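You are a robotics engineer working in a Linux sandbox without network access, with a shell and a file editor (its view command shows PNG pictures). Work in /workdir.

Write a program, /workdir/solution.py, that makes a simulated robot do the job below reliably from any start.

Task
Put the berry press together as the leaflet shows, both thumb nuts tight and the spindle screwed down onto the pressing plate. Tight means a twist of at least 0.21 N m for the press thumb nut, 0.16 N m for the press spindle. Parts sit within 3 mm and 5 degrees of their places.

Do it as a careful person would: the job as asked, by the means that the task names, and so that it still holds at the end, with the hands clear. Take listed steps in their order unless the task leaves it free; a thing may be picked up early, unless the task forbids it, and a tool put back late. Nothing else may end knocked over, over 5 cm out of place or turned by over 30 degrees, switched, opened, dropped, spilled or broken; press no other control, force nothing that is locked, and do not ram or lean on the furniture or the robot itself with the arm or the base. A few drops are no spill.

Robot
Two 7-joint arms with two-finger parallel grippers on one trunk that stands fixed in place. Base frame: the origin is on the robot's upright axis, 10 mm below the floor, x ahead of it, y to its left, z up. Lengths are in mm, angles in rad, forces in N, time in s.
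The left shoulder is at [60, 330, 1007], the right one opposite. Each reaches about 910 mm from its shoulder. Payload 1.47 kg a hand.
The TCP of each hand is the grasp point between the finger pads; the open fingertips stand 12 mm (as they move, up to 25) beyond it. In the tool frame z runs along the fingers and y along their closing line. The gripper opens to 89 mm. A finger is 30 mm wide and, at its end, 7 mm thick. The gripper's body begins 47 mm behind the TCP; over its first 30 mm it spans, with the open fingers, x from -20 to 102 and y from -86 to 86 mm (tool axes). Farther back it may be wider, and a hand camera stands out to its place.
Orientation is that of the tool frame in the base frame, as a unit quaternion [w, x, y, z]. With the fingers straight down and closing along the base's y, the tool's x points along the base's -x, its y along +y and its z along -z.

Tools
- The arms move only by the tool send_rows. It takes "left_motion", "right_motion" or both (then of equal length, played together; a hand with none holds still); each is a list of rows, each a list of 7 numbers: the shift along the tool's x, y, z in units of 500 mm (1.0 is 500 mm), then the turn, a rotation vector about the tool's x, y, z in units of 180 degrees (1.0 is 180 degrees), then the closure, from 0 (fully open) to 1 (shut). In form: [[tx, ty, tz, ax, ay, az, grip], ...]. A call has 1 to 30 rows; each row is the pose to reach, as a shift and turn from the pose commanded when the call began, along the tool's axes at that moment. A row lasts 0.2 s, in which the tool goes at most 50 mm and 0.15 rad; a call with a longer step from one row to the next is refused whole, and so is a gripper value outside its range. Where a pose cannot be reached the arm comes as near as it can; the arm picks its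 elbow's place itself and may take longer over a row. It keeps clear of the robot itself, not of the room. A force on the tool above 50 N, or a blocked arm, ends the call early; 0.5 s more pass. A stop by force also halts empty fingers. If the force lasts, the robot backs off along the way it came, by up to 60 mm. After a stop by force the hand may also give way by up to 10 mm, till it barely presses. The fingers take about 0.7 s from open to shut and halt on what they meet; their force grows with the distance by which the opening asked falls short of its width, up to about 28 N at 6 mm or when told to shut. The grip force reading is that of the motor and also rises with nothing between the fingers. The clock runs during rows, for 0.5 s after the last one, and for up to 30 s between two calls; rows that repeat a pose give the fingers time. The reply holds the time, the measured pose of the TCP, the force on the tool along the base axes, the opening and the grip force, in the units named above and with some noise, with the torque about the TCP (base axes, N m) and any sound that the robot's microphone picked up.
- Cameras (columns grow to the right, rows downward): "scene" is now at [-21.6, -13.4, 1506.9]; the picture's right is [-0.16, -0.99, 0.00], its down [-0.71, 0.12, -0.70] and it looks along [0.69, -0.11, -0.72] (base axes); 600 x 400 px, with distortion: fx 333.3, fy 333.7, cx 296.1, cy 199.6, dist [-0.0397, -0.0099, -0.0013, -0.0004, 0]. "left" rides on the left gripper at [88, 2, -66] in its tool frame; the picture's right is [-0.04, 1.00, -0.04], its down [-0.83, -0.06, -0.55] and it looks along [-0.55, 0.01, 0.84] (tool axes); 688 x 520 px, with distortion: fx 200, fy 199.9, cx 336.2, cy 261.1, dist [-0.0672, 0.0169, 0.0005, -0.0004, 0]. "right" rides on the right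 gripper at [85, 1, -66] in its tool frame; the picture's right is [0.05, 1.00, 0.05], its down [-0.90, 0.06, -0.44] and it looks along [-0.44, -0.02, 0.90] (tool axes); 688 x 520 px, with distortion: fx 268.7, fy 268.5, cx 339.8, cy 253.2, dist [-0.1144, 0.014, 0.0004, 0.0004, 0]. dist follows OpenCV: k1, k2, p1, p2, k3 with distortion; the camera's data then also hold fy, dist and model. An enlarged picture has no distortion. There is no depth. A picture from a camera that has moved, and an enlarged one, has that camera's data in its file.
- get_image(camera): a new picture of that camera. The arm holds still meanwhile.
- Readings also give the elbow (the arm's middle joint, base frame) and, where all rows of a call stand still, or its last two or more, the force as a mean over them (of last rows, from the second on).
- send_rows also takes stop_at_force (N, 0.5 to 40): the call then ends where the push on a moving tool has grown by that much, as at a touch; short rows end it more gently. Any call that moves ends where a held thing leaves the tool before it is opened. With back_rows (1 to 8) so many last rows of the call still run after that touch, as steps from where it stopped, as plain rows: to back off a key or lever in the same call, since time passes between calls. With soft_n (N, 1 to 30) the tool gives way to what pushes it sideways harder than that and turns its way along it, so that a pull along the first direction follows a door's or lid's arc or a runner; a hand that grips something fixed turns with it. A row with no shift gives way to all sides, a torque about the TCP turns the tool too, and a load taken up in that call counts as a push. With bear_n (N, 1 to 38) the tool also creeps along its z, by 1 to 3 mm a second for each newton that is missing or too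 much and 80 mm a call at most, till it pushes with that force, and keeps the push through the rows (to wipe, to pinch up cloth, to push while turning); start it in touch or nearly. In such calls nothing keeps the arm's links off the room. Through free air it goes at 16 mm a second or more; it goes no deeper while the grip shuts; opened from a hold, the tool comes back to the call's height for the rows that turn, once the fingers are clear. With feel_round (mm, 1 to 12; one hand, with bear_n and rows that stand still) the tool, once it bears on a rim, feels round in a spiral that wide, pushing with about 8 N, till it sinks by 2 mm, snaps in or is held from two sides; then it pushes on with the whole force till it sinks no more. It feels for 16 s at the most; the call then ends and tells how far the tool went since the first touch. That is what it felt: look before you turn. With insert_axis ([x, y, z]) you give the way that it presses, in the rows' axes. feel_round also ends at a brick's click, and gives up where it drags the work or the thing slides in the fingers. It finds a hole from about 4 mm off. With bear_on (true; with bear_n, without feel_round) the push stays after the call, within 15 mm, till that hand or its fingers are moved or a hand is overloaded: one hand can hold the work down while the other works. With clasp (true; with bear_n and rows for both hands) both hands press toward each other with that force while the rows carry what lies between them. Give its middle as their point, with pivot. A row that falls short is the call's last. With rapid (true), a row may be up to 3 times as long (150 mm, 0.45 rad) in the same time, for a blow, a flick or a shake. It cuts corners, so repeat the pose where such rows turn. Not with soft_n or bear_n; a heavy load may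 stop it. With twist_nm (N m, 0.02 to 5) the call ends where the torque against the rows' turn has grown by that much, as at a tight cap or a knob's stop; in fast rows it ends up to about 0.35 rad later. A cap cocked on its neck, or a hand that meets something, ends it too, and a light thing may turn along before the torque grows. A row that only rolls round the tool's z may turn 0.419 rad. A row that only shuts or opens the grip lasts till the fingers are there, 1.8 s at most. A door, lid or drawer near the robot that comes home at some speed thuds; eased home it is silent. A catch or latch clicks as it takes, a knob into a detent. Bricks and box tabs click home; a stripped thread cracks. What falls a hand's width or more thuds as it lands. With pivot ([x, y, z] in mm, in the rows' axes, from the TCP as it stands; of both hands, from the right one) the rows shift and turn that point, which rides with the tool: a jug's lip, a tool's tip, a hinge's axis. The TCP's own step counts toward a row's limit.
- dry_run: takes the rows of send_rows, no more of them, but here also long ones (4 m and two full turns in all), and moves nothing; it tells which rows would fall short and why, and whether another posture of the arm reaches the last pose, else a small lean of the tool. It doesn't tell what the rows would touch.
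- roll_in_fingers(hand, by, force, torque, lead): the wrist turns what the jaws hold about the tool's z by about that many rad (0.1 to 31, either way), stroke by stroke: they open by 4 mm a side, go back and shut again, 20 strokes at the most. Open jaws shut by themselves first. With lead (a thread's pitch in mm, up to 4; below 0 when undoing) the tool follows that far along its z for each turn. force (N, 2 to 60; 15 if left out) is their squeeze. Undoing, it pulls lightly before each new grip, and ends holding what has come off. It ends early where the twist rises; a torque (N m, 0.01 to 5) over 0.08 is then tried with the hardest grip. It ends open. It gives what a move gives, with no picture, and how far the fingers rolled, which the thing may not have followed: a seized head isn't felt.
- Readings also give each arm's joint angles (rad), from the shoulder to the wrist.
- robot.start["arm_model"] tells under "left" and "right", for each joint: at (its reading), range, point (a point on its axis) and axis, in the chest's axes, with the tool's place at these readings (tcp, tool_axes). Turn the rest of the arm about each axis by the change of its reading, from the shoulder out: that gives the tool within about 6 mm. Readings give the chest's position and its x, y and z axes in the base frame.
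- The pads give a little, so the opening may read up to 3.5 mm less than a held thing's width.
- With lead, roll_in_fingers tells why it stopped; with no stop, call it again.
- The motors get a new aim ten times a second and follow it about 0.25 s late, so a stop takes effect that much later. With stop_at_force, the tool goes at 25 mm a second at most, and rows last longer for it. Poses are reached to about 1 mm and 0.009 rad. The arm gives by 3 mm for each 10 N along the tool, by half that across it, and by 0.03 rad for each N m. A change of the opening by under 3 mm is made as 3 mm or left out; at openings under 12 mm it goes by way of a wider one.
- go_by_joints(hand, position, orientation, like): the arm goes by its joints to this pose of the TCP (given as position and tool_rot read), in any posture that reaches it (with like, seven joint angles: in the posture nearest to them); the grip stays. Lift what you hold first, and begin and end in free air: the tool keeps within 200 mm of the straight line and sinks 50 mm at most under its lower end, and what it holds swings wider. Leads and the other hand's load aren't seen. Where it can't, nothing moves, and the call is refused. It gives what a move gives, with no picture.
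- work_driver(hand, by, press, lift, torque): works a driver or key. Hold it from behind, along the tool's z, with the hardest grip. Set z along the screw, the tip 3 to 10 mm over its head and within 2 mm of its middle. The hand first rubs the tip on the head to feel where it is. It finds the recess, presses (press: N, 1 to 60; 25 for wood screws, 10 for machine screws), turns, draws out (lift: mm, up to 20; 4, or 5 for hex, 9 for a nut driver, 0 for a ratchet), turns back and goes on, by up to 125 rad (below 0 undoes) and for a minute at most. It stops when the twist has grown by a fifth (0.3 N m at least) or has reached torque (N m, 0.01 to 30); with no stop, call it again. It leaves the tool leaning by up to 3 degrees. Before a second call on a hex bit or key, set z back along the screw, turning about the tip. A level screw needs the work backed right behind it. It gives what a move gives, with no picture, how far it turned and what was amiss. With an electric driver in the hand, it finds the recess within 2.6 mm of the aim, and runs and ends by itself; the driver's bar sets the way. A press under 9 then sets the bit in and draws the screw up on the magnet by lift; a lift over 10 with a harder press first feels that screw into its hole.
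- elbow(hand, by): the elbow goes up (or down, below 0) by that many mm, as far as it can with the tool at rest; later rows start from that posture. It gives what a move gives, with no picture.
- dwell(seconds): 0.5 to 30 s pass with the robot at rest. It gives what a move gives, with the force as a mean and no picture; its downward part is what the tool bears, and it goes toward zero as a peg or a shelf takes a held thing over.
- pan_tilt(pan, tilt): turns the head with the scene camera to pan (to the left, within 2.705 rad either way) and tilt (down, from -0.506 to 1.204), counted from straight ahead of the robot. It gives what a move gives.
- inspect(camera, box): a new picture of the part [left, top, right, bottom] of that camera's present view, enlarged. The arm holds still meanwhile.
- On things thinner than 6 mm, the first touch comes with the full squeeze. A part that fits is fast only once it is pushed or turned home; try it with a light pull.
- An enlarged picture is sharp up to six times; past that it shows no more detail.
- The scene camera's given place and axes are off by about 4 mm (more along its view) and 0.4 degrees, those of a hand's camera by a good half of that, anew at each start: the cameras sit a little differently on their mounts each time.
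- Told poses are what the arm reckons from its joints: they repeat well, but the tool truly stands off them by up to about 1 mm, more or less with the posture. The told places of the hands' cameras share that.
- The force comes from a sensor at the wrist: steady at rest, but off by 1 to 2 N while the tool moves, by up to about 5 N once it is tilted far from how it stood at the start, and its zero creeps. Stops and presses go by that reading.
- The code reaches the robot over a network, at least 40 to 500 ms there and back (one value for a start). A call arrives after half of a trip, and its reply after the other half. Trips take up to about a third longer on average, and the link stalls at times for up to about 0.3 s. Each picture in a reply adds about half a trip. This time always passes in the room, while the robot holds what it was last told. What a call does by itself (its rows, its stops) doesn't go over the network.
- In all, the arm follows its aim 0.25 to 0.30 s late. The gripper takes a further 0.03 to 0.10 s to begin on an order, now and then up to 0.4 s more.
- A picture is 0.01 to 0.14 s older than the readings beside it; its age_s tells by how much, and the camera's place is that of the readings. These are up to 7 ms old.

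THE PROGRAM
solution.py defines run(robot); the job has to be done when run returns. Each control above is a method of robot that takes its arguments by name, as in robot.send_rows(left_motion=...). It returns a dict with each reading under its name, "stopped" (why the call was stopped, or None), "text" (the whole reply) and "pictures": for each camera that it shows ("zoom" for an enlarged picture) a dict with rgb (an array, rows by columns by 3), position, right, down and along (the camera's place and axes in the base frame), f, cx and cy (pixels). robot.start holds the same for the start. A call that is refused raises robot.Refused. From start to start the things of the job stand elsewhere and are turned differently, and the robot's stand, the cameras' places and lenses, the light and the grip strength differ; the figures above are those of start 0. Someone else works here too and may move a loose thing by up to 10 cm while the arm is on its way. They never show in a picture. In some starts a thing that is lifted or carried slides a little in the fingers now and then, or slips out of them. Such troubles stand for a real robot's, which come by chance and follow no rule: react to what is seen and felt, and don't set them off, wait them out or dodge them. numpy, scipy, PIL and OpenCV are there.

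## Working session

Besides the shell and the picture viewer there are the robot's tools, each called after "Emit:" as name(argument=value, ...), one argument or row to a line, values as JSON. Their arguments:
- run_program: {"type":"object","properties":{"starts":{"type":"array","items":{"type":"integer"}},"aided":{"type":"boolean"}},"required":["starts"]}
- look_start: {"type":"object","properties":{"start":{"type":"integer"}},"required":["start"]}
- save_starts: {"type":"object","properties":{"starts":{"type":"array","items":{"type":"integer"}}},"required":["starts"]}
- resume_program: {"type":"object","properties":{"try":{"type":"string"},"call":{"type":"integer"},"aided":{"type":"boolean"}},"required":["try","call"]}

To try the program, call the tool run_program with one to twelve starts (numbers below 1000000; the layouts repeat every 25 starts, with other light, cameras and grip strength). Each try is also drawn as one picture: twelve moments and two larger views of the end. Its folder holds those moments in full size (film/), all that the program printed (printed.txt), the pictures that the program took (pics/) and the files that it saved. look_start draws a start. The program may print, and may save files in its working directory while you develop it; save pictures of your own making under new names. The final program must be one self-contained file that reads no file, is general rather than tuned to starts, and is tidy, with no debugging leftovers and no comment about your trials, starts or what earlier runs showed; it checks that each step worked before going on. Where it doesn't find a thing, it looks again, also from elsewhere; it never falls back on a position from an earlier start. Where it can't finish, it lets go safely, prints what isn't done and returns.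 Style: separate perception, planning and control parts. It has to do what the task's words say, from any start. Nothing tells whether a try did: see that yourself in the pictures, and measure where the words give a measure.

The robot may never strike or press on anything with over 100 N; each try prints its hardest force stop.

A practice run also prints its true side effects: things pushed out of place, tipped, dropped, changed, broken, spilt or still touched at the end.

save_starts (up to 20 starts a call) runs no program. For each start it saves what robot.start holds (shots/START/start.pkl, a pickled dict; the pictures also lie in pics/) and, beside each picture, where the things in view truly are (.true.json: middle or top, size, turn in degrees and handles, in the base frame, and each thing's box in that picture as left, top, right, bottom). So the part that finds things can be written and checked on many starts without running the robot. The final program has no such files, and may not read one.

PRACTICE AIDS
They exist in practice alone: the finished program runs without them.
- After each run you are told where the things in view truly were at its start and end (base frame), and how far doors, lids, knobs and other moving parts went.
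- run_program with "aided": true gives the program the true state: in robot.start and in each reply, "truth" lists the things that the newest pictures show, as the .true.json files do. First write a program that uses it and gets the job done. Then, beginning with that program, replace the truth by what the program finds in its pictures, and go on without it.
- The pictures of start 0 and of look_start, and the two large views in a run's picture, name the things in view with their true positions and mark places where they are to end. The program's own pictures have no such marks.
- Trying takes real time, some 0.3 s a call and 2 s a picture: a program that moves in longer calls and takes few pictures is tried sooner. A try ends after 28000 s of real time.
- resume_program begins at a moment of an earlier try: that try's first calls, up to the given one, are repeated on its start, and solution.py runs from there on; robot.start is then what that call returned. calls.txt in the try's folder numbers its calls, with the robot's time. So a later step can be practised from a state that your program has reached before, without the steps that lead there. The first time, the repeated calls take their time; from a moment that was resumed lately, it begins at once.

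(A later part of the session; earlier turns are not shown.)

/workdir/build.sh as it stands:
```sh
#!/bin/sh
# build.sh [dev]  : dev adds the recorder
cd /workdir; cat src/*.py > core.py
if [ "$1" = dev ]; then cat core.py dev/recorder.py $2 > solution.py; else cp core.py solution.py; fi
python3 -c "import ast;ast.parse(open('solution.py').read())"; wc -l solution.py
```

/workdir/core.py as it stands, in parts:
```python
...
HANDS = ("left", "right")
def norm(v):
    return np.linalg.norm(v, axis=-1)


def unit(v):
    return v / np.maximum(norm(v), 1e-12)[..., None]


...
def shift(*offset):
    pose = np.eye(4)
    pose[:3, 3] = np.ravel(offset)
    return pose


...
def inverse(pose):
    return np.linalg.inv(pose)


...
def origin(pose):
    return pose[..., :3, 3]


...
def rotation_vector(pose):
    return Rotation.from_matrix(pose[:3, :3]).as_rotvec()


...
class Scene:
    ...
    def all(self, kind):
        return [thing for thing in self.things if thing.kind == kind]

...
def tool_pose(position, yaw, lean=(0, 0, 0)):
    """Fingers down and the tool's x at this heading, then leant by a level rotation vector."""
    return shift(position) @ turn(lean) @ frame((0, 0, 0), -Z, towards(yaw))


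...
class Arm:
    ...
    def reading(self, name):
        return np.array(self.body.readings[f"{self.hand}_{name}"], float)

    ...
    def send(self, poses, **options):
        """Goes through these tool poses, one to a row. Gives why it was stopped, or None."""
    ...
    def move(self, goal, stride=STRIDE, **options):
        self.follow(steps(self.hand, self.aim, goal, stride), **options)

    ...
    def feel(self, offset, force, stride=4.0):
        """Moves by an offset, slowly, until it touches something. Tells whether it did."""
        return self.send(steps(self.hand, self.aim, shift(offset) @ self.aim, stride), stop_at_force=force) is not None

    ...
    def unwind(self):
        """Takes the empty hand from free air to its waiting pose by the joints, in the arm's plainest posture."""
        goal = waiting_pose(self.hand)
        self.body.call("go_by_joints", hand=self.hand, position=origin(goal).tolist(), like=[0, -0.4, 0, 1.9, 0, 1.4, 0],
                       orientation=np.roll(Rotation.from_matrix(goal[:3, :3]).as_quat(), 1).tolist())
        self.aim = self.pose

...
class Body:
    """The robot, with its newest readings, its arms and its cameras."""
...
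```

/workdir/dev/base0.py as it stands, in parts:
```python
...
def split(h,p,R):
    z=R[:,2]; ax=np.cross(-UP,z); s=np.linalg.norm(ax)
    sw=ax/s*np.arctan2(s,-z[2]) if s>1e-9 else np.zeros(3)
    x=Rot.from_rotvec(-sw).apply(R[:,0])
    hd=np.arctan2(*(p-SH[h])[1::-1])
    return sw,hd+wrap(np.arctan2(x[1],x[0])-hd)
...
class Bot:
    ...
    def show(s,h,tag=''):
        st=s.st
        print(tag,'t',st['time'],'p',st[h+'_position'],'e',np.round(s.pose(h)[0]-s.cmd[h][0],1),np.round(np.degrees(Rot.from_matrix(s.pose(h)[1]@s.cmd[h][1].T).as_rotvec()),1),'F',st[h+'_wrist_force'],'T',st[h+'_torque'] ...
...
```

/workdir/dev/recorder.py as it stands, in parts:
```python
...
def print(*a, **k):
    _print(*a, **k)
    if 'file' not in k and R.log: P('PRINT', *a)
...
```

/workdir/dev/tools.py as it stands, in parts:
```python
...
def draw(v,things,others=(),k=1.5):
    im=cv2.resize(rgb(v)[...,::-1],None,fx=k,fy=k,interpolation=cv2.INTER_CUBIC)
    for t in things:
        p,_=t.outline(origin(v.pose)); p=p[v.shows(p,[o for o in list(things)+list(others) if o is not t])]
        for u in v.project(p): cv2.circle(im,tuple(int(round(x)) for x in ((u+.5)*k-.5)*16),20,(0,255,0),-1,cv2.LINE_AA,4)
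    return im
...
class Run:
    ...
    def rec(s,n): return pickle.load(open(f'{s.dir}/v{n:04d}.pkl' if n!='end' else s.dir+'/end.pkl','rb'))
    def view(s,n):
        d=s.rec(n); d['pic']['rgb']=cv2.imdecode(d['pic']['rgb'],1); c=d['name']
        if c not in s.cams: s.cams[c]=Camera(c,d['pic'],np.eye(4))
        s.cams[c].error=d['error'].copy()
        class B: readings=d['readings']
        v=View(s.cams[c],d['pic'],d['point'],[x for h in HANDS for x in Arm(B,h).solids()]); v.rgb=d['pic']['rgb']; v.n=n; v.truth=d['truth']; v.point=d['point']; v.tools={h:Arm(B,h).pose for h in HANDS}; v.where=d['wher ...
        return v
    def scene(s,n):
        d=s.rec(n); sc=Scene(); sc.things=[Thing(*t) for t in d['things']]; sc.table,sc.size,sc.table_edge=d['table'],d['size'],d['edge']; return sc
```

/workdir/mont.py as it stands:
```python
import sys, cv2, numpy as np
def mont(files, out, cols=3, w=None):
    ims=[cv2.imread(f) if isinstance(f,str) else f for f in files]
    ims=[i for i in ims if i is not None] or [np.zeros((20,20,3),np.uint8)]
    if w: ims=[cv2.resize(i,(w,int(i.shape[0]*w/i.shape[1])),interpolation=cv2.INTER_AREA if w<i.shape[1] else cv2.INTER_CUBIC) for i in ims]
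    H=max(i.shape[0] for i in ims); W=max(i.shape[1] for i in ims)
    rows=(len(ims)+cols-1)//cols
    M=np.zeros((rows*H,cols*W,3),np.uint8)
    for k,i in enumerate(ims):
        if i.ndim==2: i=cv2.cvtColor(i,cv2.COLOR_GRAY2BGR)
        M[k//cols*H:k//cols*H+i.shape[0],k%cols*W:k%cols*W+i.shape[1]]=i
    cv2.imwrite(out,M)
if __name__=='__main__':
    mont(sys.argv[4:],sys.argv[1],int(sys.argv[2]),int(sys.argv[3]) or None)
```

```bash
cd /workdir; grep -v "look " runs/020_start1/log.txt | tail -75 | cut -c1-330
```

```text
[189 351s]     send_rows left 2  [654.8, 137.1, 876.2] F [0.0, 0.1, 0.0] gap 21.3 j567 [0.691, 1.159, -1.62]   
[189 351s]       off aim [-1.4  1.8 -1.1] [-0.3  0.   0.2]
[190 352s]     send_rows left 2  [655.7, 135.9, 876.9] F [0.0, 0.2, -0.1] gap 21.3 j567 [0.691, 1.162, -1.618]   
[191 353s]     send_rows left 2  [654.9, 137.1, 877.3] F [-0.2, 0.0, -0.2] gap 21.3 j567 [0.684, 1.161, -1.614]   
[192 356s]     send_rows left 9 {'stop_at_force': 5} [655.0, 131.5, 834.5] F [0.0, 0.0, 0.0] gap 21.3 j567 [0.724, 1.08, -1.637]   
[192 356s]       off aim [-1.8  1.1 -1.5] [-0.1 -0.   0.2]
[193 357s]     send_rows left 2  [655.1, 131.7, 834.7] F [-0.1, 0.0, 0.1] gap 9.1 j567 [0.724, 1.08, -1.637]   
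[193 357s]       off aim [-1.7  1.3 -1.3] [-0.1 -0.   0.2]
[194 359s]     send_rows left 4  [655.4, 131.4, 864.7] F [-0.1, 0.1, -0.3] gap 9.1 j567 [0.698, 1.14, -1.616]   
[194 359s]       off aim [-1.4  1.  -1.3] [-0.1 -0.   0.2]
[195 364s]     send_rows left 20  [647.2, -40.9, 933.1] F [-0.1, 0.3, -0.1] gap 9.1 j567 [0.728, 1.285, -0.278]   
[196 365s]     send_rows left 1  [647.6, -41.0, 905.1] F [0.2, 0.2, -0.6] gap 9.1 j567 [0.747, 1.258, -0.286]   
[197 366s]     send_rows left 2  [646.8, -41.3, 891.1] F [0.0, 0.2, -0.4] gap 9.1 j567 [0.757, 1.229, -0.297]   
[200 366s] fit 0.1s [198, 199, 200]
        stave [647.4 -41.8 846.9] yaw 149.6 tilt 1.1 s 0.931 m 0.49 | err [-0.6  0.2 -1.1] true yaw -30.0 tilt 0
        pan [607.4 -89.7 840.9] yaw -7.9 tilt 0.1 s 0.931 m 0.59 | err [-0.6  0.3 12.9] true yaw -98.0 tilt 0
[201 369s]     send_rows left 2  [647.0, -42.7, 884.9] F [-0.1, 0.1, -0.2] gap 9.1 j567 [0.768, 1.183, -0.307]   
[202 372s]     send_rows left 9 {'stop_at_force': 6} [646.8, -42.7, 863.6] F [-0.3, 0.4, 0.8] gap 9.1 j567 [0.791, 1.143, -0.321]  stopped in row 9 (left hand): the force on the tool changed by as much as was asked; the commanded pose now lies on the row's line, as far along as the tool got 
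[203 373s]     send_rows left 2  [646.8, -42.7, 863.5] F [0.0, 0.1, 0.1] gap 21.3 j567 [0.791, 1.143, -0.321]   
[204 375s]     send_rows left 5  [641.5, -39.5, 904.6] F [0.0, -0.1, 0.0] gap 21.3 j567 [0.763, 1.213, -0.309]   
[207 375s] fit 0.1s [205, 206, 207]
        stave [648.6 -43.3 819.3] yaw 149.4 tilt 1.3 s 0.931 m 0.55 | err [-0.4  0.7 -0.7] true yaw -30.0 tilt 0
        pan [607.3 -89.7 840.9] yaw -7.9 tilt 0.1 s 0.931 m 0.59 | err [-0.7  0.3 12.9] true yaw -98.0 tilt 0
[207 375s] plan_move 0.1s stave [571.  125.9 790.1] yaw -85.8 tilt 0.0 s 0.931 m 0.70 | err [-1.  -0.1 -0.9] true yaw -85.0 tilt 0 -> right tilt 0 cost 0.33 goal [ 668.1 -119.6  772.3] on pan
[208 382s]     send_rows left 20  [472.5, 338.3, 1076.4] F [-0.3, 0.0, -0.3] gap 21.3 j567 [0.616, 1.536, 0.312]   
[209 384s]     send_rows left 7  [399.9, 499.4, 1076.5] F [0.0, 0.0, -0.1] gap 21.3 j567 [0.419, 1.691, 0.599]   
[210 386s]     send_rows left 2  [399.7, 498.9, 1076.4] F [0.2, 0.1, -0.2] gap 88.9 j567 [0.421, 1.695, 0.6]   
[211 392s]     send_rows right 20  [526.4, -41.2, 1078.2] F [-0.2, 0.5, -0.1] gap 20.8 j567 [-0.464, 1.246, 0.042]   
[212 395s]     send_rows right 14  [558.2, 76.3, 1079.8] F [0.1, 0.5, 0.0] gap 20.8 j567 [-1.012, 1.597, -0.278]   ['right hand out of reach, approached as far as the arm can: row 6 (row 6: joint 1 at its end (1 is at the shoulder); short by 27.0 mm and 0.122 rad)']
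[212 395s] PRINT the right arm was stopped: the arm fell short; looking again
[213 396s]     send_rows right 2  [558.3, 76.2, 1079.7] F [0.1, 0.5, -0.1] gap 20.8 j567 [-1.012, 1.597, -0.279]   
[214 398s]     send_rows right 4  [557.8, 73.2, 1089.6] F [-0.1, 0.4, 0.0] gap 20.8 j567 [-0.951, 1.578, -0.291]   ['right hand out of reach, approached as far as the arm can: row 2 (row 2: joint 1 at its end (1 is at the shoulder); short by 10.0 mm and 0.0 rad)']
[214 398s] Traceback (most recent call last):
  File "solution.py", line 1434, in fit_all
    self.put(self.take(thing, move), move)
             ~~~~~~~~~^^^^^^^^^^^^^
  File "solution.py", line 1446, in take
    arm.travel(stand_off(arm.hand, thing.pose @ grasp.pose, grasp, self.scene, thing), self.scene)
    ~~~~~~~~~~^^^^^^^^^^^^^^^^^^^^^^^^^^^^^^^^^^^^^^^^^^^^^^^^^^^^^^^^^^^^^^^^^^^^^^^^^^^^^^^^^^^^
  File "solution.py", line 1160, in travel
    self.follow(poses)
    ~~~~~~~~~~~^^^^^^^
  File "solution.py", line 1150, in follow
    raise Mishap(f"the {self.hand} arm was stopped: {stopped}")
<run_path>.Mishap: the right arm was stopped: the arm fell short

During handling of the above exception, another exception occurred:

Traceback (most recent call last):
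  File "solution.py", line 1605, in run
    try: _run0(robot)
         ~~~~~^^^^^^^
  File "solution.py", line 1530, in run
    job.fit_all(kind)
    ~~~~~~~~~~~^^^^^^
  File "solution.py", line 1439, in fit_all
    self.recover(self.body.arms[move.hand], thing, move)
    ~~~~~~~~~~~~^^^^^^^^^^^^^^^^^^^^^^^^^^^^^^^^^^^^^^^^
  File "solution.py", line 1505, in recover
    arm.move(eased(arm.hand, arm.aim @ shift(-40 * Z)), 10)
    ~~~~~~~~^^^^^^^^^^^^^^^^^^^^^^^^^^^^^^^^^^^^^^^^^^^^^^^
  File "solution.py", line 1153, in move
    self.follow(steps(self.hand, self.aim, goal, stride), **options)
    ~~~~~~~~~~~^^^^^^^^^^^^^^^^^^^^^^^^^^^^^^^^^^^^^^^^^^^^^^^^^^^^^
  File "solution.py", line 1150, in follow
    raise Mishap(f"the {self.hand} arm was stopped: {stopped}")
<run_path>.Mishap: the right arm was stopped: the arm fell short

[214 398s] PRINT ^^^^^^^^^^^^^^^^^^^^^^^^^^^
  File "solution.py", line 1150, in follow
    raise Mishap(f"the {self.hand} arm was stopped: {stopped}")
<run_path>.Mishap: the right arm was stopped: the arm fell short

[215 398s] END [('s pan', [608.0, -90.0, 828.0], -98.0, 0), ('stave', [567.0, 205.0, 791.0], 92.0, 0), ('stave', [572.0, 126.0, 791.0], -85.0, 0), ('stave', [592.0, 221.0, 791.0], 93.0, 0), ('stave', [567.0, -105.0, 820.0], 105.0, 0), ('stave', [572.0, -64.0, 820.0], -120.0, 0), ('stave', [649.0, -44.0, 820.0], -30.0, 0), ('stav
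[215 398s] PRINT real 419s cpu 32s
```

View /workdir/runs/020_start5/film.png

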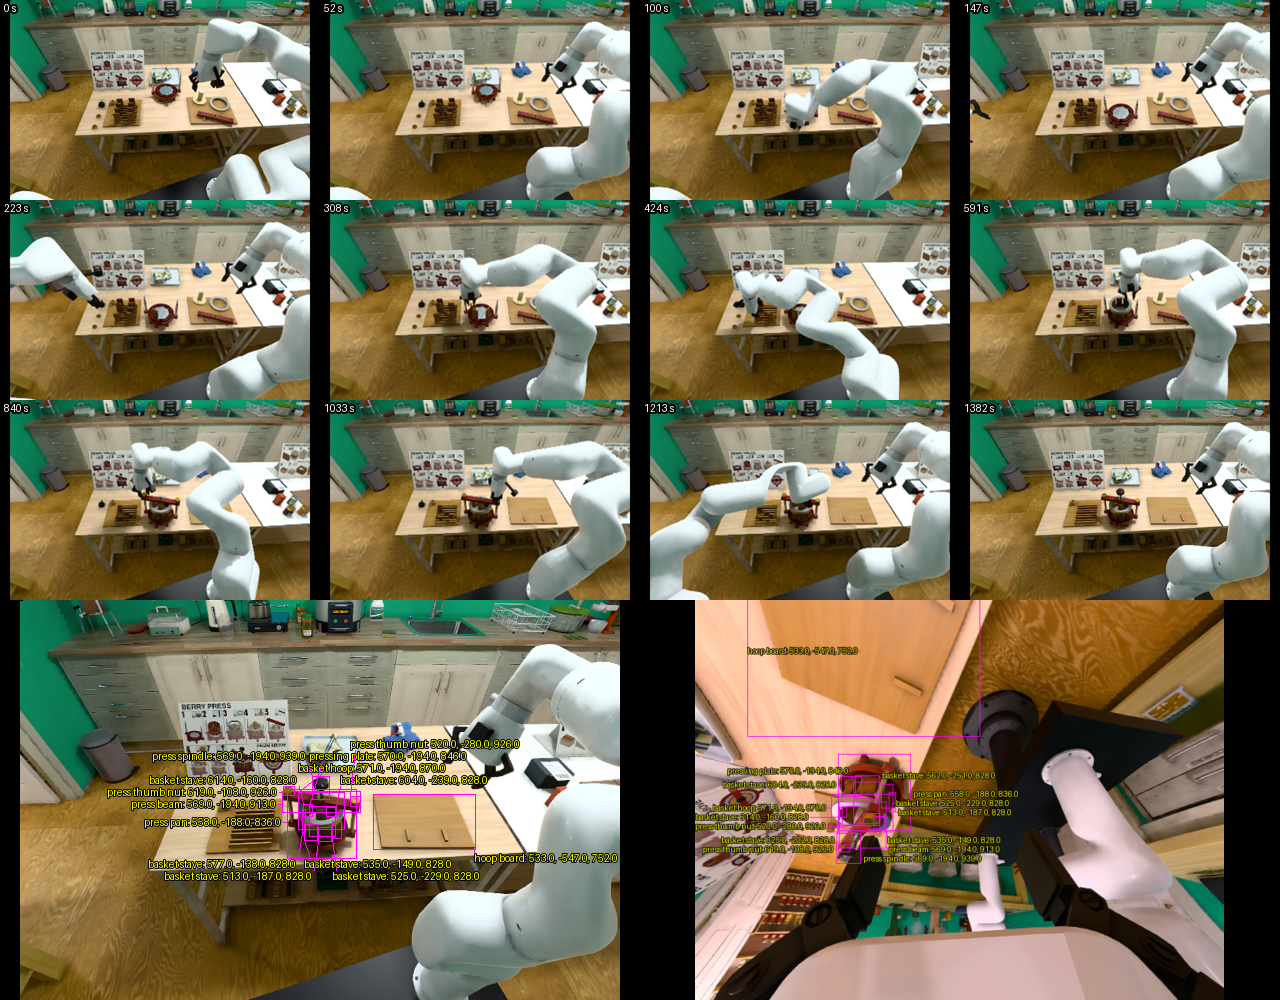

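```bash
cd /workdir/dev; python3 - <<'EOF'
from tools import *
s=pickle.load(open('/workdir/shots/1/start.pkl','rb'))
for h in HANDS:
    m=s['arm_model'][h]
    print(h, m if not isinstance(m,dict) else {k:v for k,v in m.items()})
np.set_printoptions(precision=2)
for name in ('020_start1','020_start3','020_start5','020_start10'):
    r=Run(name); J={h:[] for h in HANDS}
    for n in r.ns:
        d=r.rec(n)['readings']
        for h in HANDS: J[h].append(list(d[h+'_joint angles'])+list(d[h+'_elbow'])+list(d[h+'_position']))
    for h in HANDS:
        a=np.array(J[h]); print(name,h,a.min(0)[:10],a.max(0)[:10]); print('    ',a[a[:,0].argmin()],'\n    ',a[a[:,0].argmax()])
EOF
```

```text
left {'at': [-0.64664, -0.25848, -0.09163, 2.18149, -0.02478, 1.21667, 2.41414], 'range': [[-3.05433, 3.05433], [-2.02458, 2.05949], [-3.05433, 3.05433], [-0.05236, 3.15905], [-3.05433, 3.05433], [-1.65806, 3.10669], [-3.05433, 3.05433]], 'point': [[60.0, 330.0, 0.0], [60.0, 330.0, 0.0], [0.2, 284.9, 283.3], [37.7, 319.2, 296.6], [296.6, 551.9, 250.9], [296.6, 551.9, 250.9], [353.4, 602.5, 154.0]], 'axis': [[0.0, 0.0, -1.0], [-0.6026, 0.7981, 0.0], [0.204, 0.1541, -0.9668], [-0.6707, 0.7414, -0.0234], [-0.7012, -0.6235, 0.3458], [-0.6645, 0.7473, -0.0001], [-0.0008, -0.0006, 1.0]], 'slides': [False, False, False, False, False, False, False], 'tcp': [353.6, 602.6, 4.2], 'tool_axes': [[-1.0, 0.0006, -0.0008], [0.0006, 1.0, 0.0006], [0.0008, 0.0006, -1.0]]}
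right {'at': [1.06587, -0.4688, -0.39235, 2.01394, -0.17349, 1.56539, -2.4288], 'range': [[-3.05433, 3.05433], [-2.02458, 2.05949], [-3.05433, 3.05433], [-0.05236, 3.15905], [-3.05433, 3.05433], [-1.65806, 3.10669], [-3.05433, 3.05433]], 'point': [[60.0, -330.0, 0.0], [60.0, -330.0, 0.0], [-4.0, -445.9, 261.4], [34.5, -417.7, 283.3], [302.6, -203.5, 357.8], [302.6, -203.5, 357.8], [360.0, -153.8, 260.8]], 'axis': [[0.0, 0.0, 1.0], [-0.8752, 0.4838, 0.0], [-0.2186, -0.3954, 0.8921], [-0.6437, 0.7456, 0.1727], [0.7563, 0.6542, -0.0054], [-0.6542, 0.7563, 0.0002], [-0.0001, 0.0001, -1.0]], 'slides': [False, False, False, False, False, False, False], 'tcp': [360.0, -153.7, 111.0], 'tool_axes': [[-1.0, -0.0004, 0.0001], [-0.0004, 1.0, 0.0001], [-0.0001, 0.0001, -1.0]]}
020_start1 left [  -2.62   -1.01   -0.08    1.02   -0.8     0.61   -1.7   -16.9   103.2  1135.1 ] [  -0.25    0.35    2.65    2.35    1.04    1.7     0.97  273.    415.1  1305.  ]
     [  -2.62    0.35    2.14    1.91    0.05    1.59    0.97   17.    405.   1292.    399.2   500.   1077.2 ] 
     [  -0.25   -0.02    0.75    2.2    -0.7     0.74    0.32  100.2   303.1  1301.    546.9   145.    965.8 ]
020_start1 right [  -0.55   -0.87   -1.64    0.87   -0.95    0.73   -1.21   -8.2  -498.   1178.1 ] [   3.06    0.79    0.29    2.17    0.74    1.64    1.34  303.   -216.1  1305.  ]
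     [  -0.55   -0.16   -0.1     1.9     0.29    1.64    0.73   61.   -337.1  1304.9   399.5  -500.6  1076.9 ] 
     [   3.06   -0.87   -1.64    1.14   -0.95    1.58   -0.29  290.   -295.9  1192.1   557.8    73.2  1089.6 ]
020_start3 left [  -2.58   -1.02   -0.04    0.86   -0.96    0.64   -1.51  -36.2    92.   1140.1 ] [   0.73    1.      2.69    2.32    1.13    1.67    1.29  325.1   424.1  1305.1 ]
     [  -2.58    0.37    2.12    1.91    0.04    1.59    0.99   15.9   409.9  1290.    399.9   499.4  1076.5 ] 
     [   0.73    0.56    0.26    1.39   -0.96    0.8     1.29  198.9   187.9  1228.8   569.6  -204.6  1022.  ]
020_start3 right [  -0.56   -0.49   -0.84    1.03   -0.68    0.55   -1.57  -36.9  -417.   1132.1 ] [   0.69    0.96    0.51    2.37    0.68    1.64    1.78  295.   -150.9  1304.9 ]
     [  -0.56   -0.16   -0.09    1.9     0.29    1.64    0.73   60.9  -337.   1304.9   399.8  -500.1  1076.7 ] 
     [   0.69    0.79   -0.08    1.14    0.06    1.21   -0.95  251.   -177.   1177.1   596.8    73.6   885.3 ]
020_start5 left [  -2.6    -0.98   -0.01    1.     -1.61    0.67   -1.87  -43.    101.   1119.  ] [   0.48    1.07    2.65    2.      1.13    1.68    1.35  334.1   513.8  1305.  ]
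     [  -2.6     0.36    2.13    1.91    0.05    1.59    0.98   18.    408.   1290.9   399.4   499.2  1076.5 ] 
     [   0.48    0.93    0.87    1.03   -0.8     1.04    0.32  268.    177.1  1155.    518.2  -276.1   972.5 ]
020_start5 right [  -0.58   -0.51   -0.95    0.93   -0.61    0.65   -2.01  -41.   -407.9  1143.8 ] [   0.96    0.92    0.53    2.48    0.82    1.64    1.6   301.   -152.   1305.1 ]
     [  -0.58   -0.16   -0.08    1.91    0.29    1.64    0.73   61.   -335.9  1305.1   399.7  -499.9  1076.4 ] 
     [   0.96    0.62   -0.94    1.66    0.54    1.15    1.59  206.1  -193.8  1228.1   624.   -203.1   900.8 ]
020_start10 left [  -1.45   -0.74   -0.48    0.96   -1.12    0.65   -1.68  -32.    143.9  1126.1 ] [   0.95    0.98    1.33    2.38    0.91    1.68    1.94  323.    403.9  1305.1 ]
     [  -1.45   -0.33    1.29    2.09    0.43    0.87   -0.3   100.1   245.   1289.    576.2   356.9  1006.8 ] 
     [   0.95    0.7     0.03    1.23   -1.11    1.49    1.93  191.9   143.9  1197.9   592.2   -66.3  1013.2 ]
020_start10 right [  -0.59   -0.96   -1.86    0.91   -0.77    0.61   -1.75   -8.1  -550.2  1049.  ] [   2.58    1.32    0.33    2.21    0.76    1.71    1.68  331.1   -37.   1305.1 ]
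     [  -0.59   -0.16   -0.06    1.9     0.29    1.64    0.73   63.   -335.9  1305.1   399.6  -499.9  1077.1 ] 
     [   2.58   -0.73   -1.86    1.49   -0.7     1.44    1.68  260.9  -397.1  1216.    609.6  -150.4   985.9 ]
```

```bash
cd /workdir; cat > dev/lg.sh <<'EOF'
#!/bin/bash
# lg.sh run from to : log lines between call numbers, shortened
awk -v a=$2 -v b=$3 '/^\[/{split(substr($1,2),x," "); n=x[1]+0} n>=a&&n<=b' /workdir/runs/$1/log.txt | grep -v " look \|off aim" | sed -e 's/stopped in row \([0-9]*\) ([a-z]* hand): the force on the tool changed.*/TOUCH \1/' -e 's/send_rows/s/' -e "s/'stop_at_force': //" -e 's/j567 \[[^]]*\]//' -e 's/  */ /g' | cut -c1-${4:-200}
EOF
chmod +x dev/lg.sh; grep -n "plan_move\|PRINT" runs/020_start3/log.txt | cut -c1-230 | tail -13; dev/lg.sh 020_start3 492 520
```

```text
402:[238 433s] plan_move 0.1s stave [683.2  72.7 791.4] yaw -91.1 tilt 0.0 s 0.982 m 0.67 | err [ 0.2 -0.3 -0.6] true yaw -91.0 tilt 0 -> left tilt 7 cost 1.07 goal [ 568.4 -148.5  772.1] on pan
449:[267 484s] plan_move 0.1s stave [548.1  -8.3 791.4] yaw -92.0 tilt 0.0 s 0.982 m 0.70 | err [-0.9 -0.3 -0.6] true yaw 89.0 tilt 0 -> right tilt 0 cost 0.12 goal [ 592.4 -262.7  772.1] on pan
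490:[298 538s] plan_move 0.3s hoop [ 650.9 -586.3  751.9] yaw 0.0 tilt 0.1 s 0.982 m 0.86 | err [-1.1 -0.3 -1.1] true yaw -94.0 tilt 0 -> right tilt 0 cost 0.88 goal [ 580.4 -205.5  854.6] on pan
526:[324 577s] plan_move 0.0s plate [ 665.2 -436.1  790.9] yaw -0.0 tilt 0.4 s 0.982 m 0.83 | err [-0.8 -1.1 -2.1] true yaw -94.0 tilt 0 -> right tilt 0 cost 0.00 goal [ 580.9 -206.1  790.6] on pan
538:[333 594s] PRINT the fingers didn't close on the plate; looking again
549:[341 606s] plan_move 0.0s plate [ 599.3 -499.4  790.8] yaw 0.0 tilt 0.6 s 0.982 m 0.80 | err [ 0.3  0.6 -2.2] true yaw -92.0 tilt 0 -> right tilt 0 cost 0.01 goal [ 580.9 -206.1  790.6] on pan
583:[366 644s] plan_move 0.0s beam [ 523.  -499.2  765. ] yaw -2.0 tilt 0.1 s 0.982 m 0.94 | err [ 0.  -0.2 -1. ] true yaw 88.0 tilt 0 -> right tilt 0 cost 0.13 goal [ 580.3 -205.3  896.3] on pan
625:[392 685s] plan_move 0.1s nut [577.  250.  738.5] yaw -0.0 tilt 0.8 s 0.982 m 0.74 | err [ 0.  -1.  -0.5] true yaw 173.0 tilt 0 -> right tilt 24 cost 2.66 goal [ 561.5 -307.1  924.5] on pan
662:[418 724s] plan_move 0.1s nut [641.3 242.4 738.5] yaw 0.0 tilt 0.8 s 0.982 m 0.72 | err [-0.7 -0.6 -0.5] true yaw 105.0 tilt 0 -> left tilt 8 cost 1.40 goal [ 599.3 -104.3  924.5] on pan
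743:[473 1139s] plan_move 0.2s spindle [536.7 162.2 754.9] yaw 27.9 tilt 66.5 s 0.982 m 0.65 | err [-0.3 -2.8  0.9] true yaw 120.0 tilt 68 -> left tilt 42 cost 3.81 goal [ 580.5 -204.9  910.7] on beam
844:[541 1231s] PRINT the spindle wouldn't go in; looking again
869:[541 1231s] PRINT y.arms[move.hand], thing, move)
877:[542 1231s] PRINT real 1559s cpu 46s
[492 1172s] fit 0.1s [490, 491, 492]
 spindle [ 581.9 -204.6 976.3] yaw 170.1 tilt 0.8 s 0.982 m 0.39 | err [-0.1 0.4 1.3] true yaw 174.0 tilt 2
 beam [ 580.3 -204.5 909.4] yaw -10.2 tilt 0.3 s 0.982 m 0.82 | err [ 0.3 0.5 -0.6] true yaw -100.0 tilt 0
[493 1174s] s left 2 [571.6, -202.8, 1017.4] F [0.1, 1.4, -0.4] gap 47.2 
[494 1176s] s left 2 [572.1, -203.2, 1015.9] F [-0.1, 1.0, -0.1] gap 47.2 
[495 1177s] s left 2 [572.2, -203.4, 1016.8] F [0.2, 1.0, -0.3] gap 47.2 
[496 1178s] s left 7 {3} [571.1, -203.4, 1008.4] F [-2.6, 3.4, 0.6] gap 47.2 TOUCH 5
[497 1180s] s left 4 {3} [571.1, -203.4, 1008.4] F [-2.8, 3.3, 0.7] gap 47.2 TOUCH 3
[498 1181s] s left 4 {3} [571.1, -203.4, 1008.4] F [-2.7, 3.5, 1.0] gap 47.2 TOUCH 3
[499 1184s] s left 2 [572.5, -202.4, 1023.2] F [0.0, 0.9, -0.3] gap 47.2 
[502 1184s] fit 0.1s [500, 501, 502]
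 spindle [ 582.4 -204.3 977.7] yaw 169.9 tilt 0.9 s 0.982 m 0.39 | err [ 0.4 -0.3 3.7] true yaw 174.0 tilt 1
 beam [ 580. -205.1 909.4] yaw -10.3 tilt 0.3 s 0.982 m 0.81 | err [ 0. -0.1 -0.6] true yaw -100.0 tilt 0
[503 1187s] s left 2 [569.9, -203.6, 1015.6] F [0.1, 1.1, -0.3] gap 47.2 
[504 1188s] s left 2 [570.1, -204.7, 1016.4] F [-0.1, 1.0, -0.5] gap 47.2 
[505 1190s] s left 2 [569.6, -202.1, 1015.9] F [0.0, 0.9, -0.3] gap 47.2 
[506 1192s] s left 7 {3} [570.6, -203.2, 1008.4] F [1.9, -0.9, -0.6] gap 47.2 TOUCH 5
[507 1193s] s left 5 {3} [570.6, -203.2, 1008.4] F [2.4, -0.8, 1.0] gap 47.2 TOUCH 3
[508 1194s] s left 5 {3} [570.6, -203.2, 1008.4] F [2.6, -1.0, 0.8] gap 47.2 TOUCH 3
[509 1196s] s left 2 [569.8, -202.6, 1023.6] F [-0.2, 1.0, -0.1] gap 47.2 
[512 1196s] fit 0.1s [510, 511, 512]
 spindle [ 579.8 -204.3 978.5] yaw 169.8 tilt 1.3 s 0.982 m 0.40 | err [ 0.8 -0.3 3.5] true yaw 175.0 tilt 0
 beam [ 580.2 -205.4 909.4] yaw -10.3 tilt 0.3 s 0.982 m 0.81 | err [ 0.2 -0.4 -0.6] true yaw -100.0 tilt 0
[513 1199s] s left 2 [571.1, -203.9, 1014.6] F [-0.1, 1.3, 0.0] gap 47.2 
[514 1200s] s left 2 [571.2, -203.1, 1015.0] F [-0.1, 1.2, -0.2] gap 47.2 
[515 1201s] s left 2 [569.9, -203.6, 1016.0] F [-0.1, 1.2, -0.2] gap 47.2 
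[516 1203s] s left 7 {3} [570.7, -203.2, 1009.1] F [-0.1, 1.4, 1.1] gap 46.8 TOUCH 4
[517 1205s] s left 2 [569.9, -204.5, 1023.9] F [-0.2, 1.3, -0.3] gap 46.8 
[520 1205s] fit 0.1s [518, 519, 520]
 spindle [ 580.1 -206.7 979.8] yaw 169.3 tilt 1.2 s 0.982 m 0.38 | err [ 1.1 -0.7 4.8] true yaw 177.0 tilt 0
 beam [ 580.1 -205.3 909.4] yaw -10.3 tilt 0.3 s 0.982 m 0.80 | err [ 0.1 -0.3 -0.6] true yaw -100.0 tilt 0
```

```bash
cd /workdir; grep -n "plan_move\|PRINT" runs/020_start10/log.txt | cut -c1-230 | tail -7;  dev/lg.sh 020_start10 464 500; cat > dev/show.py <<'EOF'
# show.py run kind n... : crops round the thing of this kind nearest the view's point, with the scene as it was after (next record)
from tools import *
r=Run(sys.argv[1]); kind=sys.argv[2]; ims=[]
ns=[int(a) for a in sys.argv[3:] if a.isdigit()]
for n in ns:
    v=r.view(n); sc=r.scene(n)
    ts=sorted(sc.all(kind),key=lambda t:norm(t.middle-v.point))[:1] if kind!='all' else sc.things
    im=draw(v,ts if 'raw' not in sys.argv else [],sc.things,1); cv2.putText(im,f'{n} {v.camera.name}',(5,18),0,.6,(255,255,0),2); ims.append(cv2.resize(im,(640,int(640*im.shape[0]/im.shape[1]))))
ims=[cv2.copyMakeBorder(i,0,484-i.shape[0],0,0,0) for i in ims]; ims+=[ims[0]*0]*(-len(ims)%3)
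cv2.imwrite('/workdir/v/a.png',np.vstack([np.hstack(ims[i:i+3]) for i in range(0,len(ims),3)]))
EOF
cd dev; python3 show.py 020_start3 spindle 490 491 492; cp ../v/a.png ../v/b.png
```

```text
564:[352 516s] plan_move 0.0s beam [ 590.1 -349.1  769.1] yaw -8.9 tilt 3.6 s 0.918 m 0.91 | err [ 1.1 -0.1 -0.9] true yaw 81.0 tilt 3 -> right tilt 0 cost 0.14 goal [600.7 -54.2 895.4] on pan
597:[376 544s] plan_move 0.1s nut [521.1 305.9 749.5] yaw -180.0 tilt 25.9 s 0.918 m 0.72 | err [ 1.1  0.9 -0.5] true yaw -80.0 tilt 26 -> right tilt 24 cost 4.50 goal [ 609.7 -150.2  921.7] on pan
643:[410 581s] plan_move 0.2s nut [538.4 383.8 747. ] yaw 0.0 tilt 0.9 s 0.918 m 0.74 | err [ 1.4 -0.2 -1. ] true yaw -77.0 tilt 0 -> left tilt 0 cost 0.11 goal [590.2  40.6 921.7] on pan
720:[466 954s] plan_move 0.1s spindle [689.3 428.4 760.1] yaw 102.6 tilt 69.6 s 0.918 m 0.49 | err [0.3 1.4 4.1] true yaw -90.0 tilt 76 -> left tilt 62 cost 5.62 goal [600.1 -54.5 907.8] on beam
806:[531 1014s] PRINT the spindle wouldn't go in; looking again
831:[531 1014s] PRINT y.arms[move.hand], thing, move)
839:[532 1014s] PRINT real 1427s cpu 46s
[466 954s] fit 0.1s [464, 465, 466]
 nut [ 610.1 -150. 919.5] yaw 175.0 tilt 0.4 s 0.918 m 0.69 | err [ 1.1 -0. -2.5] true yaw -165.0 tilt 0
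 beam [600.1 -54.5 906.6] yaw 5.7 tilt 0.1 s 0.918 m 0.81 | err [ 1.1 -0.5 -2.4] true yaw 96.0 tilt 0
[466 954s] plan_move 0.1s spindle [689.3 428.4 760.1] yaw 102.6 tilt 69.6 s 0.918 m 0.49 | err [0.3 1.4 4.1] true yaw -90.0 tilt 76 -> left tilt 62 cost 5.62 goal [600.1 -54.5 907.8] on beam
[467 958s] s right 14 [398.2, -499.6, 1077.6] F [0.9, 1.2, -0.9] gap 42.0 
[468 960s] s right 2 [398.4, -499.8, 1076.6] F [0.6, 1.1, -0.7] gap 88.8 
[469 963s] s left 14 [720.9, 455.6, 825.9] F [0.5, -0.3, 1.8] gap 61.7 
[472 963s] fit 0.0s [470, 471, 472]
 spindle [688.8 428.2 759.9] yaw 171.2 tilt 70.2 s 0.918 m 0.36 | err [-0.2 1.2 3.9] true yaw -90.0 tilt 76
[473 964s] s left 2 [719.9, 455.9, 824.9] F [0.2, -0.4, 1.0] gap 61.7 
[474 966s] s left 2 [719.7, 456.0, 825.8] F [0.4, -0.5, 1.2] gap 61.7 
[475 966s] s left 2 [719.6, 456.0, 825.7] F [0.1, -0.5, 1.2] gap 61.7 
[476 969s] s left 9 {5} [718.9, 445.7, 783.2] F [0.5, -0.3, 1.2] gap 61.7 
[477 970s] s left 2 [718.9, 445.8, 783.4] F [0.3, -0.5, 1.2] gap 43.2 
[478 972s] s left 4 [718.3, 445.5, 812.9] F [0.5, -0.5, 0.0] gap 43.2 
[479 976s] s left 20 [635.0, 107.4, 1045.4] F [0.4, -0.3, 0.2] gap 43.2 
[480 978s] s left 7 [592.5, -61.3, 1025.2] F [0.8, -0.4, 0.2] gap 43.2 
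[481 980s] s left 2 [592.5, -60.6, 1011.7] F [0.9, -0.2, 0.0] gap 43.2 
[484 980s] fit 0.1s [482, 483, 484]
 spindle [601.1 -53.2 970.4] yaw -140.3 tilt 0.5 s 0.918 m 0.25 | err [-2.9 -1.2 1.4] true yaw -99.0 tilt 6
 beam [601. -54.7 906.6] yaw 5.8 tilt 0.1 s 0.918 m 0.74 | err [ 2. -0.7 -2.4] true yaw 96.0 tilt 0
[485 981s] s left 2 [592.6, -62.0, 1004.4] F [0.7, 0.0, 0.2] gap 43.2 
[486 982s] s left 2 [591.3, -62.2, 1005.5] F [0.8, -0.3, 0.3] gap 43.2 
[487 983s] s left 2 [592.4, -62.2, 1005.2] F [0.9, -0.5, 0.2] gap 43.2 
[488 984s] s left 7 {3} [592.6, -62.4, 1002.6] F [0.2, 0.9, -0.1] gap 43.2 TOUCH 3
[489 985s] s left 2 [592.4, -62.3, 1013.1] F [0.8, -0.2, 0.0] gap 43.2 
[492 985s] fit 0.1s [490, 491, 492]
 spindle [601.4 -54.9 971.4] yaw -140.3 tilt 0.2 s 0.918 m 0.21 | err [-2.6 -1.9 0.4] true yaw -99.0 tilt 5
 beam [601. -55.1 906.6] yaw 5.8 tilt 0.1 s 0.918 m 0.72 | err [ 2. -1.1 -2.4] true yaw 96.0 tilt 0
[493 986s] s left 2 [592.6, -62.6, 1004.7] F [0.9, -0.1, -0.2] gap 43.2 
[494 987s] s left 2 [591.9, -63.3, 1005.9] F [0.9, -0.3, 0.1] gap 43.2 
[495 988s] s left 2 [592.1, -62.2, 1005.8] F [0.7, -0.1, 0.1] gap 43.2 
[496 990s] s left 7 {3} [591.6, -61.5, 1001.0] F [0.7, -0.3, -0.1] gap 43.2 TOUCH 4
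[497 991s] s left 2 [591.7, -62.4, 1012.5] F [0.9, -0.4, -0.1] gap 43.2 
[500 991s] fit 0.1s [498, 499, 500]
 spindle [600.7 -54.9 970.4] yaw -140.5 tilt 0.2 s 0.918 m 0.24 | err [-2.3 -0.9 0.4] true yaw -99.0 tilt 5
 beam [601.1 -55.6 906.5] yaw 5.7 tilt 0.1 s 0.918 m 0.71 | err [ 2.1 -1.6 -2.5] true yaw 96.0 tilt 0
```

View /workdir/v/b.png

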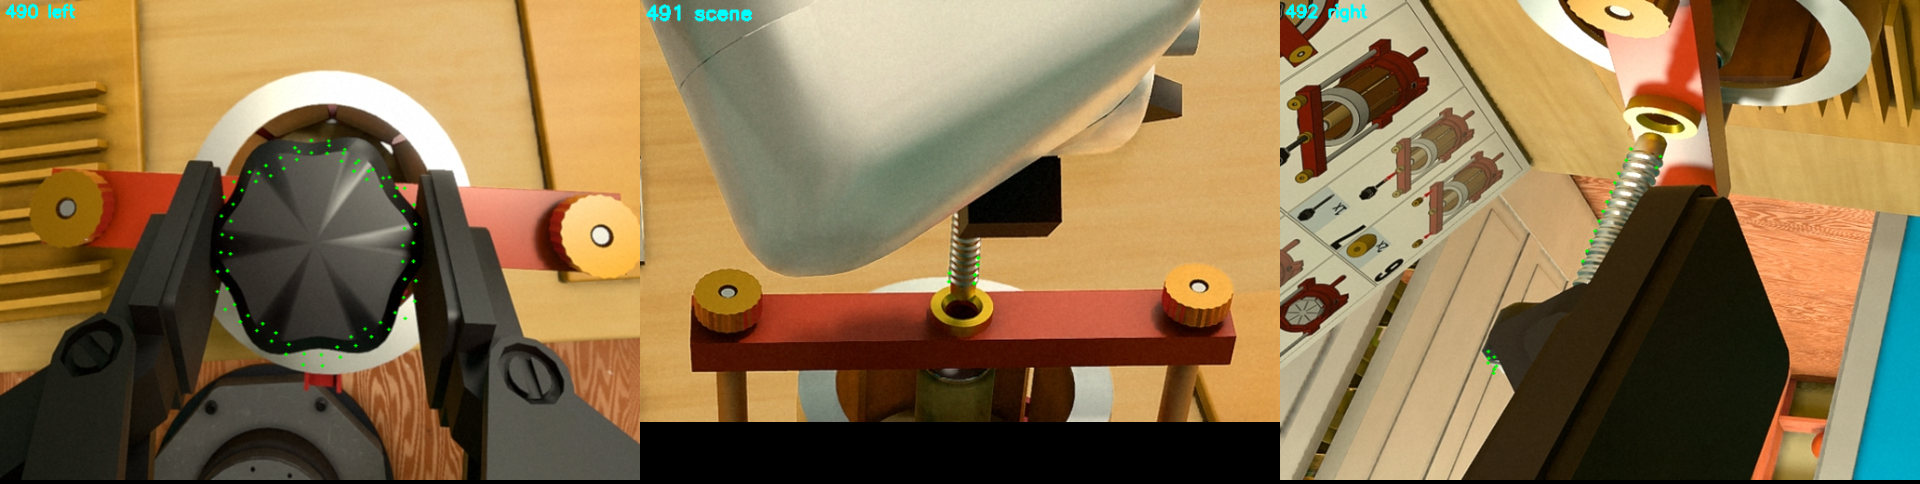

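```bash
cd /workdir; cat > dev/x_small.py <<'EOF'

def run(robot):
    b = Body(robot); a = b.arms['right']; a.unwind()
    T = tool_pose((560, -200, 1050), 0.3); a.move(T)
    rng = np.random.default_rng(0); out = []
    def note(tag, d):
        out.append((tag, d, origin(a.pose - a.aim), np.degrees(rotation_vector(a.pose @ inverse(a.aim))), a.reading('joint angles')))
    note('start', np.zeros(3))
    for size, n in ((0, 3), (0.1, 3), (0.4, 8), (1, 8), (3, 6)):
        for i in range(n):
            d = unit(rng.normal(size=3)) * size
            a.send([shift(d) @ a.aim] * 2); note(size, d)
    for i in range(8):
        a.send([shift(0, 0, -1) @ a.aim]); note('dn', -Z)
    for i in range(6):
        a.feel(-2 * Z, 3); note('feel', -2 * Z)
    for i in range(8):
        a.send([shift(0.3, 0, 0) @ a.aim]); note('x', .3 * X)
    with open('small.txt', 'w') as f:
        for o in out: f.write(' '.join(np.array2string(np.array(x), precision=p, suppress_small=True) for x, p in zip(o, (1, 1, 1, 2, 3))) + '\n')
EOF
./build.sh dev dev/x_small.py
```

```text
1630 solution.py
```

Emit:
run_program(
  starts=[3],
  aided=true,
)

```text
start 3: the program ran to its end; ended at 67 s after 52 calls; force stops 0; side effects: none; picture: runs/021_start3/film.png
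truly, at the start (base frame, mm): press pan middle [738.0, -233.0, 831.0], turned -87.0 degrees; basket stave middle [550.0, 76.0, 792.0], turned 89.0 degrees; basket stave middle [548.0, -8.0, 792.0], turned 89.0 degrees; basket stave middle [595.0, 75.0, 792.0], turned -90.0 degrees; basket stave middle [593.0, -9.0, 792.0], turned 89.0 degrees; basket stave middle [639.0, 74.0, 792.0], turned -91.0 degrees; basket stave middle [637.0, -10.0, 792.0], turned -91.0 degrees; basket stave middle [683.0, 73.0, 792.0], turned -91.0 degrees; basket stave middle [682.0, -11.0, 792.0], turned -91.0 degrees; basket hoop middle [652.0, -586.0, 753.0], turned -94.0 degrees; pressing plate middle [666.0, -435.0, 793.0], turned -94.0 degrees; press beam middle [523.0, -499.0, 766.0], turned 88.0 degrees; press thumb nut middle [577.0, 251.0, 739.0], turned 173.0 degrees; press thumb nut middle [642.0, 243.0, 739.0], turned 105.0 degrees; press spindle middle [535.0, 163.0, 754.0], turned 149.0 degrees; hoop board middle [615.0, -517.0, 742.0], turned -94.0 degrees
truly, at the end (base frame, mm): press pan middle [738.0, -233.0, 831.0], turned -87.0 degrees; basket stave middle [550.0, 76.0, 792.0], turned 89.0 degrees; basket stave middle [548.0, -8.0, 792.0], turned 89.0 degrees; basket stave middle [595.0, 75.0, 792.0], turned -90.0 degrees; basket stave middle [593.0, -9.0, 792.0], turned 89.0 degrees; basket stave middle [639.0, 74.0, 792.0], turned -91.0 degrees; basket stave middle [637.0, -10.0, 792.0], turned -91.0 degrees; basket stave middle [683.0, 73.0, 792.0], turned -91.0 degrees; basket stave middle [682.0, -11.0, 792.0], turned -91.0 degrees; basket hoop middle [652.0, -586.0, 753.0], turned -94.0 degrees; pressing plate middle [666.0, -435.0, 793.0], turned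 -94.0 degrees; press beam middle [523.0, -499.0, 766.0], turned 88.0 degrees; press thumb nut middle [577.0, 251.0, 739.0], turned 173.0 degrees; press thumb nut middle [642.0, 243.0, 739.0], turned 105.0 degrees; press spindle middle [535.0, 163.0, 754.0], turned 149.0 degrees; stave board middle [649.0, 59.0, 754.0], turned -91.0 degrees
0.0]   
[32 46s]     send_rows right 1  [556.7, -197.0, 1052.9] F [0.1, 0.3, 0.0] gap 88.8 j567 [-0.045, 1.377, 0.0]   
[33 47s]     send_rows right 1  [556.8, -196.9, 1052.4] F [0.0, 0.2, 0.0] gap 88.8 j567 [-0.045, 1.374, 0.0]   
[34 48s]     send_rows right 1  [556.7, -196.7, 1052.1] F [0.1, 0.4, 0.1] gap 88.8 j567 [-0.045, 1.374, 0.0]   
[35 49s]     send_rows right 1  [556.6, -196.8, 1051.0] F [-0.1, 0.1, 0.3] gap 88.8 j567 [-0.045, 1.37, 0.0]   
[36 50s]     send_rows right 1  [556.7, -196.7, 1049.9] F [0.1, 0.0, 0.1] gap 88.8 j567 [-0.045, 1.367, 0.0]   
[37 51s]     send_rows right 1  [556.6, -196.8, 1048.9] F [0.0, 0.0, -0.4] gap 88.8 j567 [-0.045, 1.365, 0.0]   
[38 52s]     send_rows right 1  [556.7, -196.9, 1047.9] F [0.1, 0.1, 0.0] gap 88.8 j567 [-0.045, 1.361, 0.0]   
[39 53s]     send_rows right 1 {'stop_at_force': 3} [556.6, -196.9, 1045.8] F [0.2, 0.2, 0.1] gap 88.8 j567 [-0.045, 1.356, 0.0]   
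[40 54s]     send_rows right 1 {'stop_at_force': 3} [556.6, -196.8, 1043.6] F [-0.2, 0.1, -0.1] gap 88.8 j567 [-0.045, 1.349, 0.0]   
[41 55s]     send_rows right 1 {'stop_at_force': 3} [556.7, -196.6, 1041.5] F [0.0, 0.4, 0.1] gap 88.8 j567 [-0.045, 1.344, 0.0]   
[42 56s]     send_rows right 1 {'stop_at_force': 3} [556.6, -196.6, 1039.4] F [0.0, 0.4, -0.2] gap 88.8 j567 [-0.045, 1.339, 0.0]   
[43 57s]     send_rows right 1 {'stop_at_force': 3} [556.9, -196.7, 1037.6] F [0.2, 0.2, 0.2] gap 88.8 j567 [-0.045, 1.332, 0.0]   
[44 58s]     send_rows right 1 {'stop_at_force': 3} [556.5, -197.7, 1035.4] F [0.1, 0.2, 0.0] gap 88.8 j567 [-0.045, 1.326, -0.002]   
[45 59s]     send_rows right 1  [556.4, -197.6, 1035.4] F [0.0, 0.3, -0.2] gap 88.8 j567 [-0.045, 1.326, -0.002]   
[46 60s]     send_rows right 1  [557.8, -196.7, 1035.4] F [-0.1, 0.2, -0.1] gap 88.8 j567 [-0.047, 1.326, 0.0]   
[47 62s]     send_rows right 1  [557.8, -196.8, 1035.4] F [0.0, 0.1, -0.1] gap 88.8 j567 [-0.047, 1.326, 0.0]   
[48 62s]     send_rows right 1  [557.8, -196.8, 1035.4] F [-0.3, 0.3, -0.4] gap 88.8 j567 [-0.047, 1.326, 0.0]   
[49 64s]     send_rows right 1  [558.8, -197.0, 1035.4] F [0.1, 0.3, -0.3] gap 88.8 j567 [-0.047, 1.328, 0.0]   
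[50 65s]     send_rows right 1  [558.8, -197.0, 1035.4] F [-0.1, 0.3, -0.3] gap 88.8 j567 [-0.047, 1.328, 0.0]   
[51 66s]     send_rows right 1  [558.8, -197.0, 1035.4] F [0.0, 0.3, -0.1] gap 88.8 j567 [-0.047, 1.328, 0.0]   
[52 67s]     send_rows right 1  [559.7, -197.3, 1035.5] F [0.2, 0.3, 0.0] gap 88.8 j567 [-0.049, 1.328, 0.0]
```

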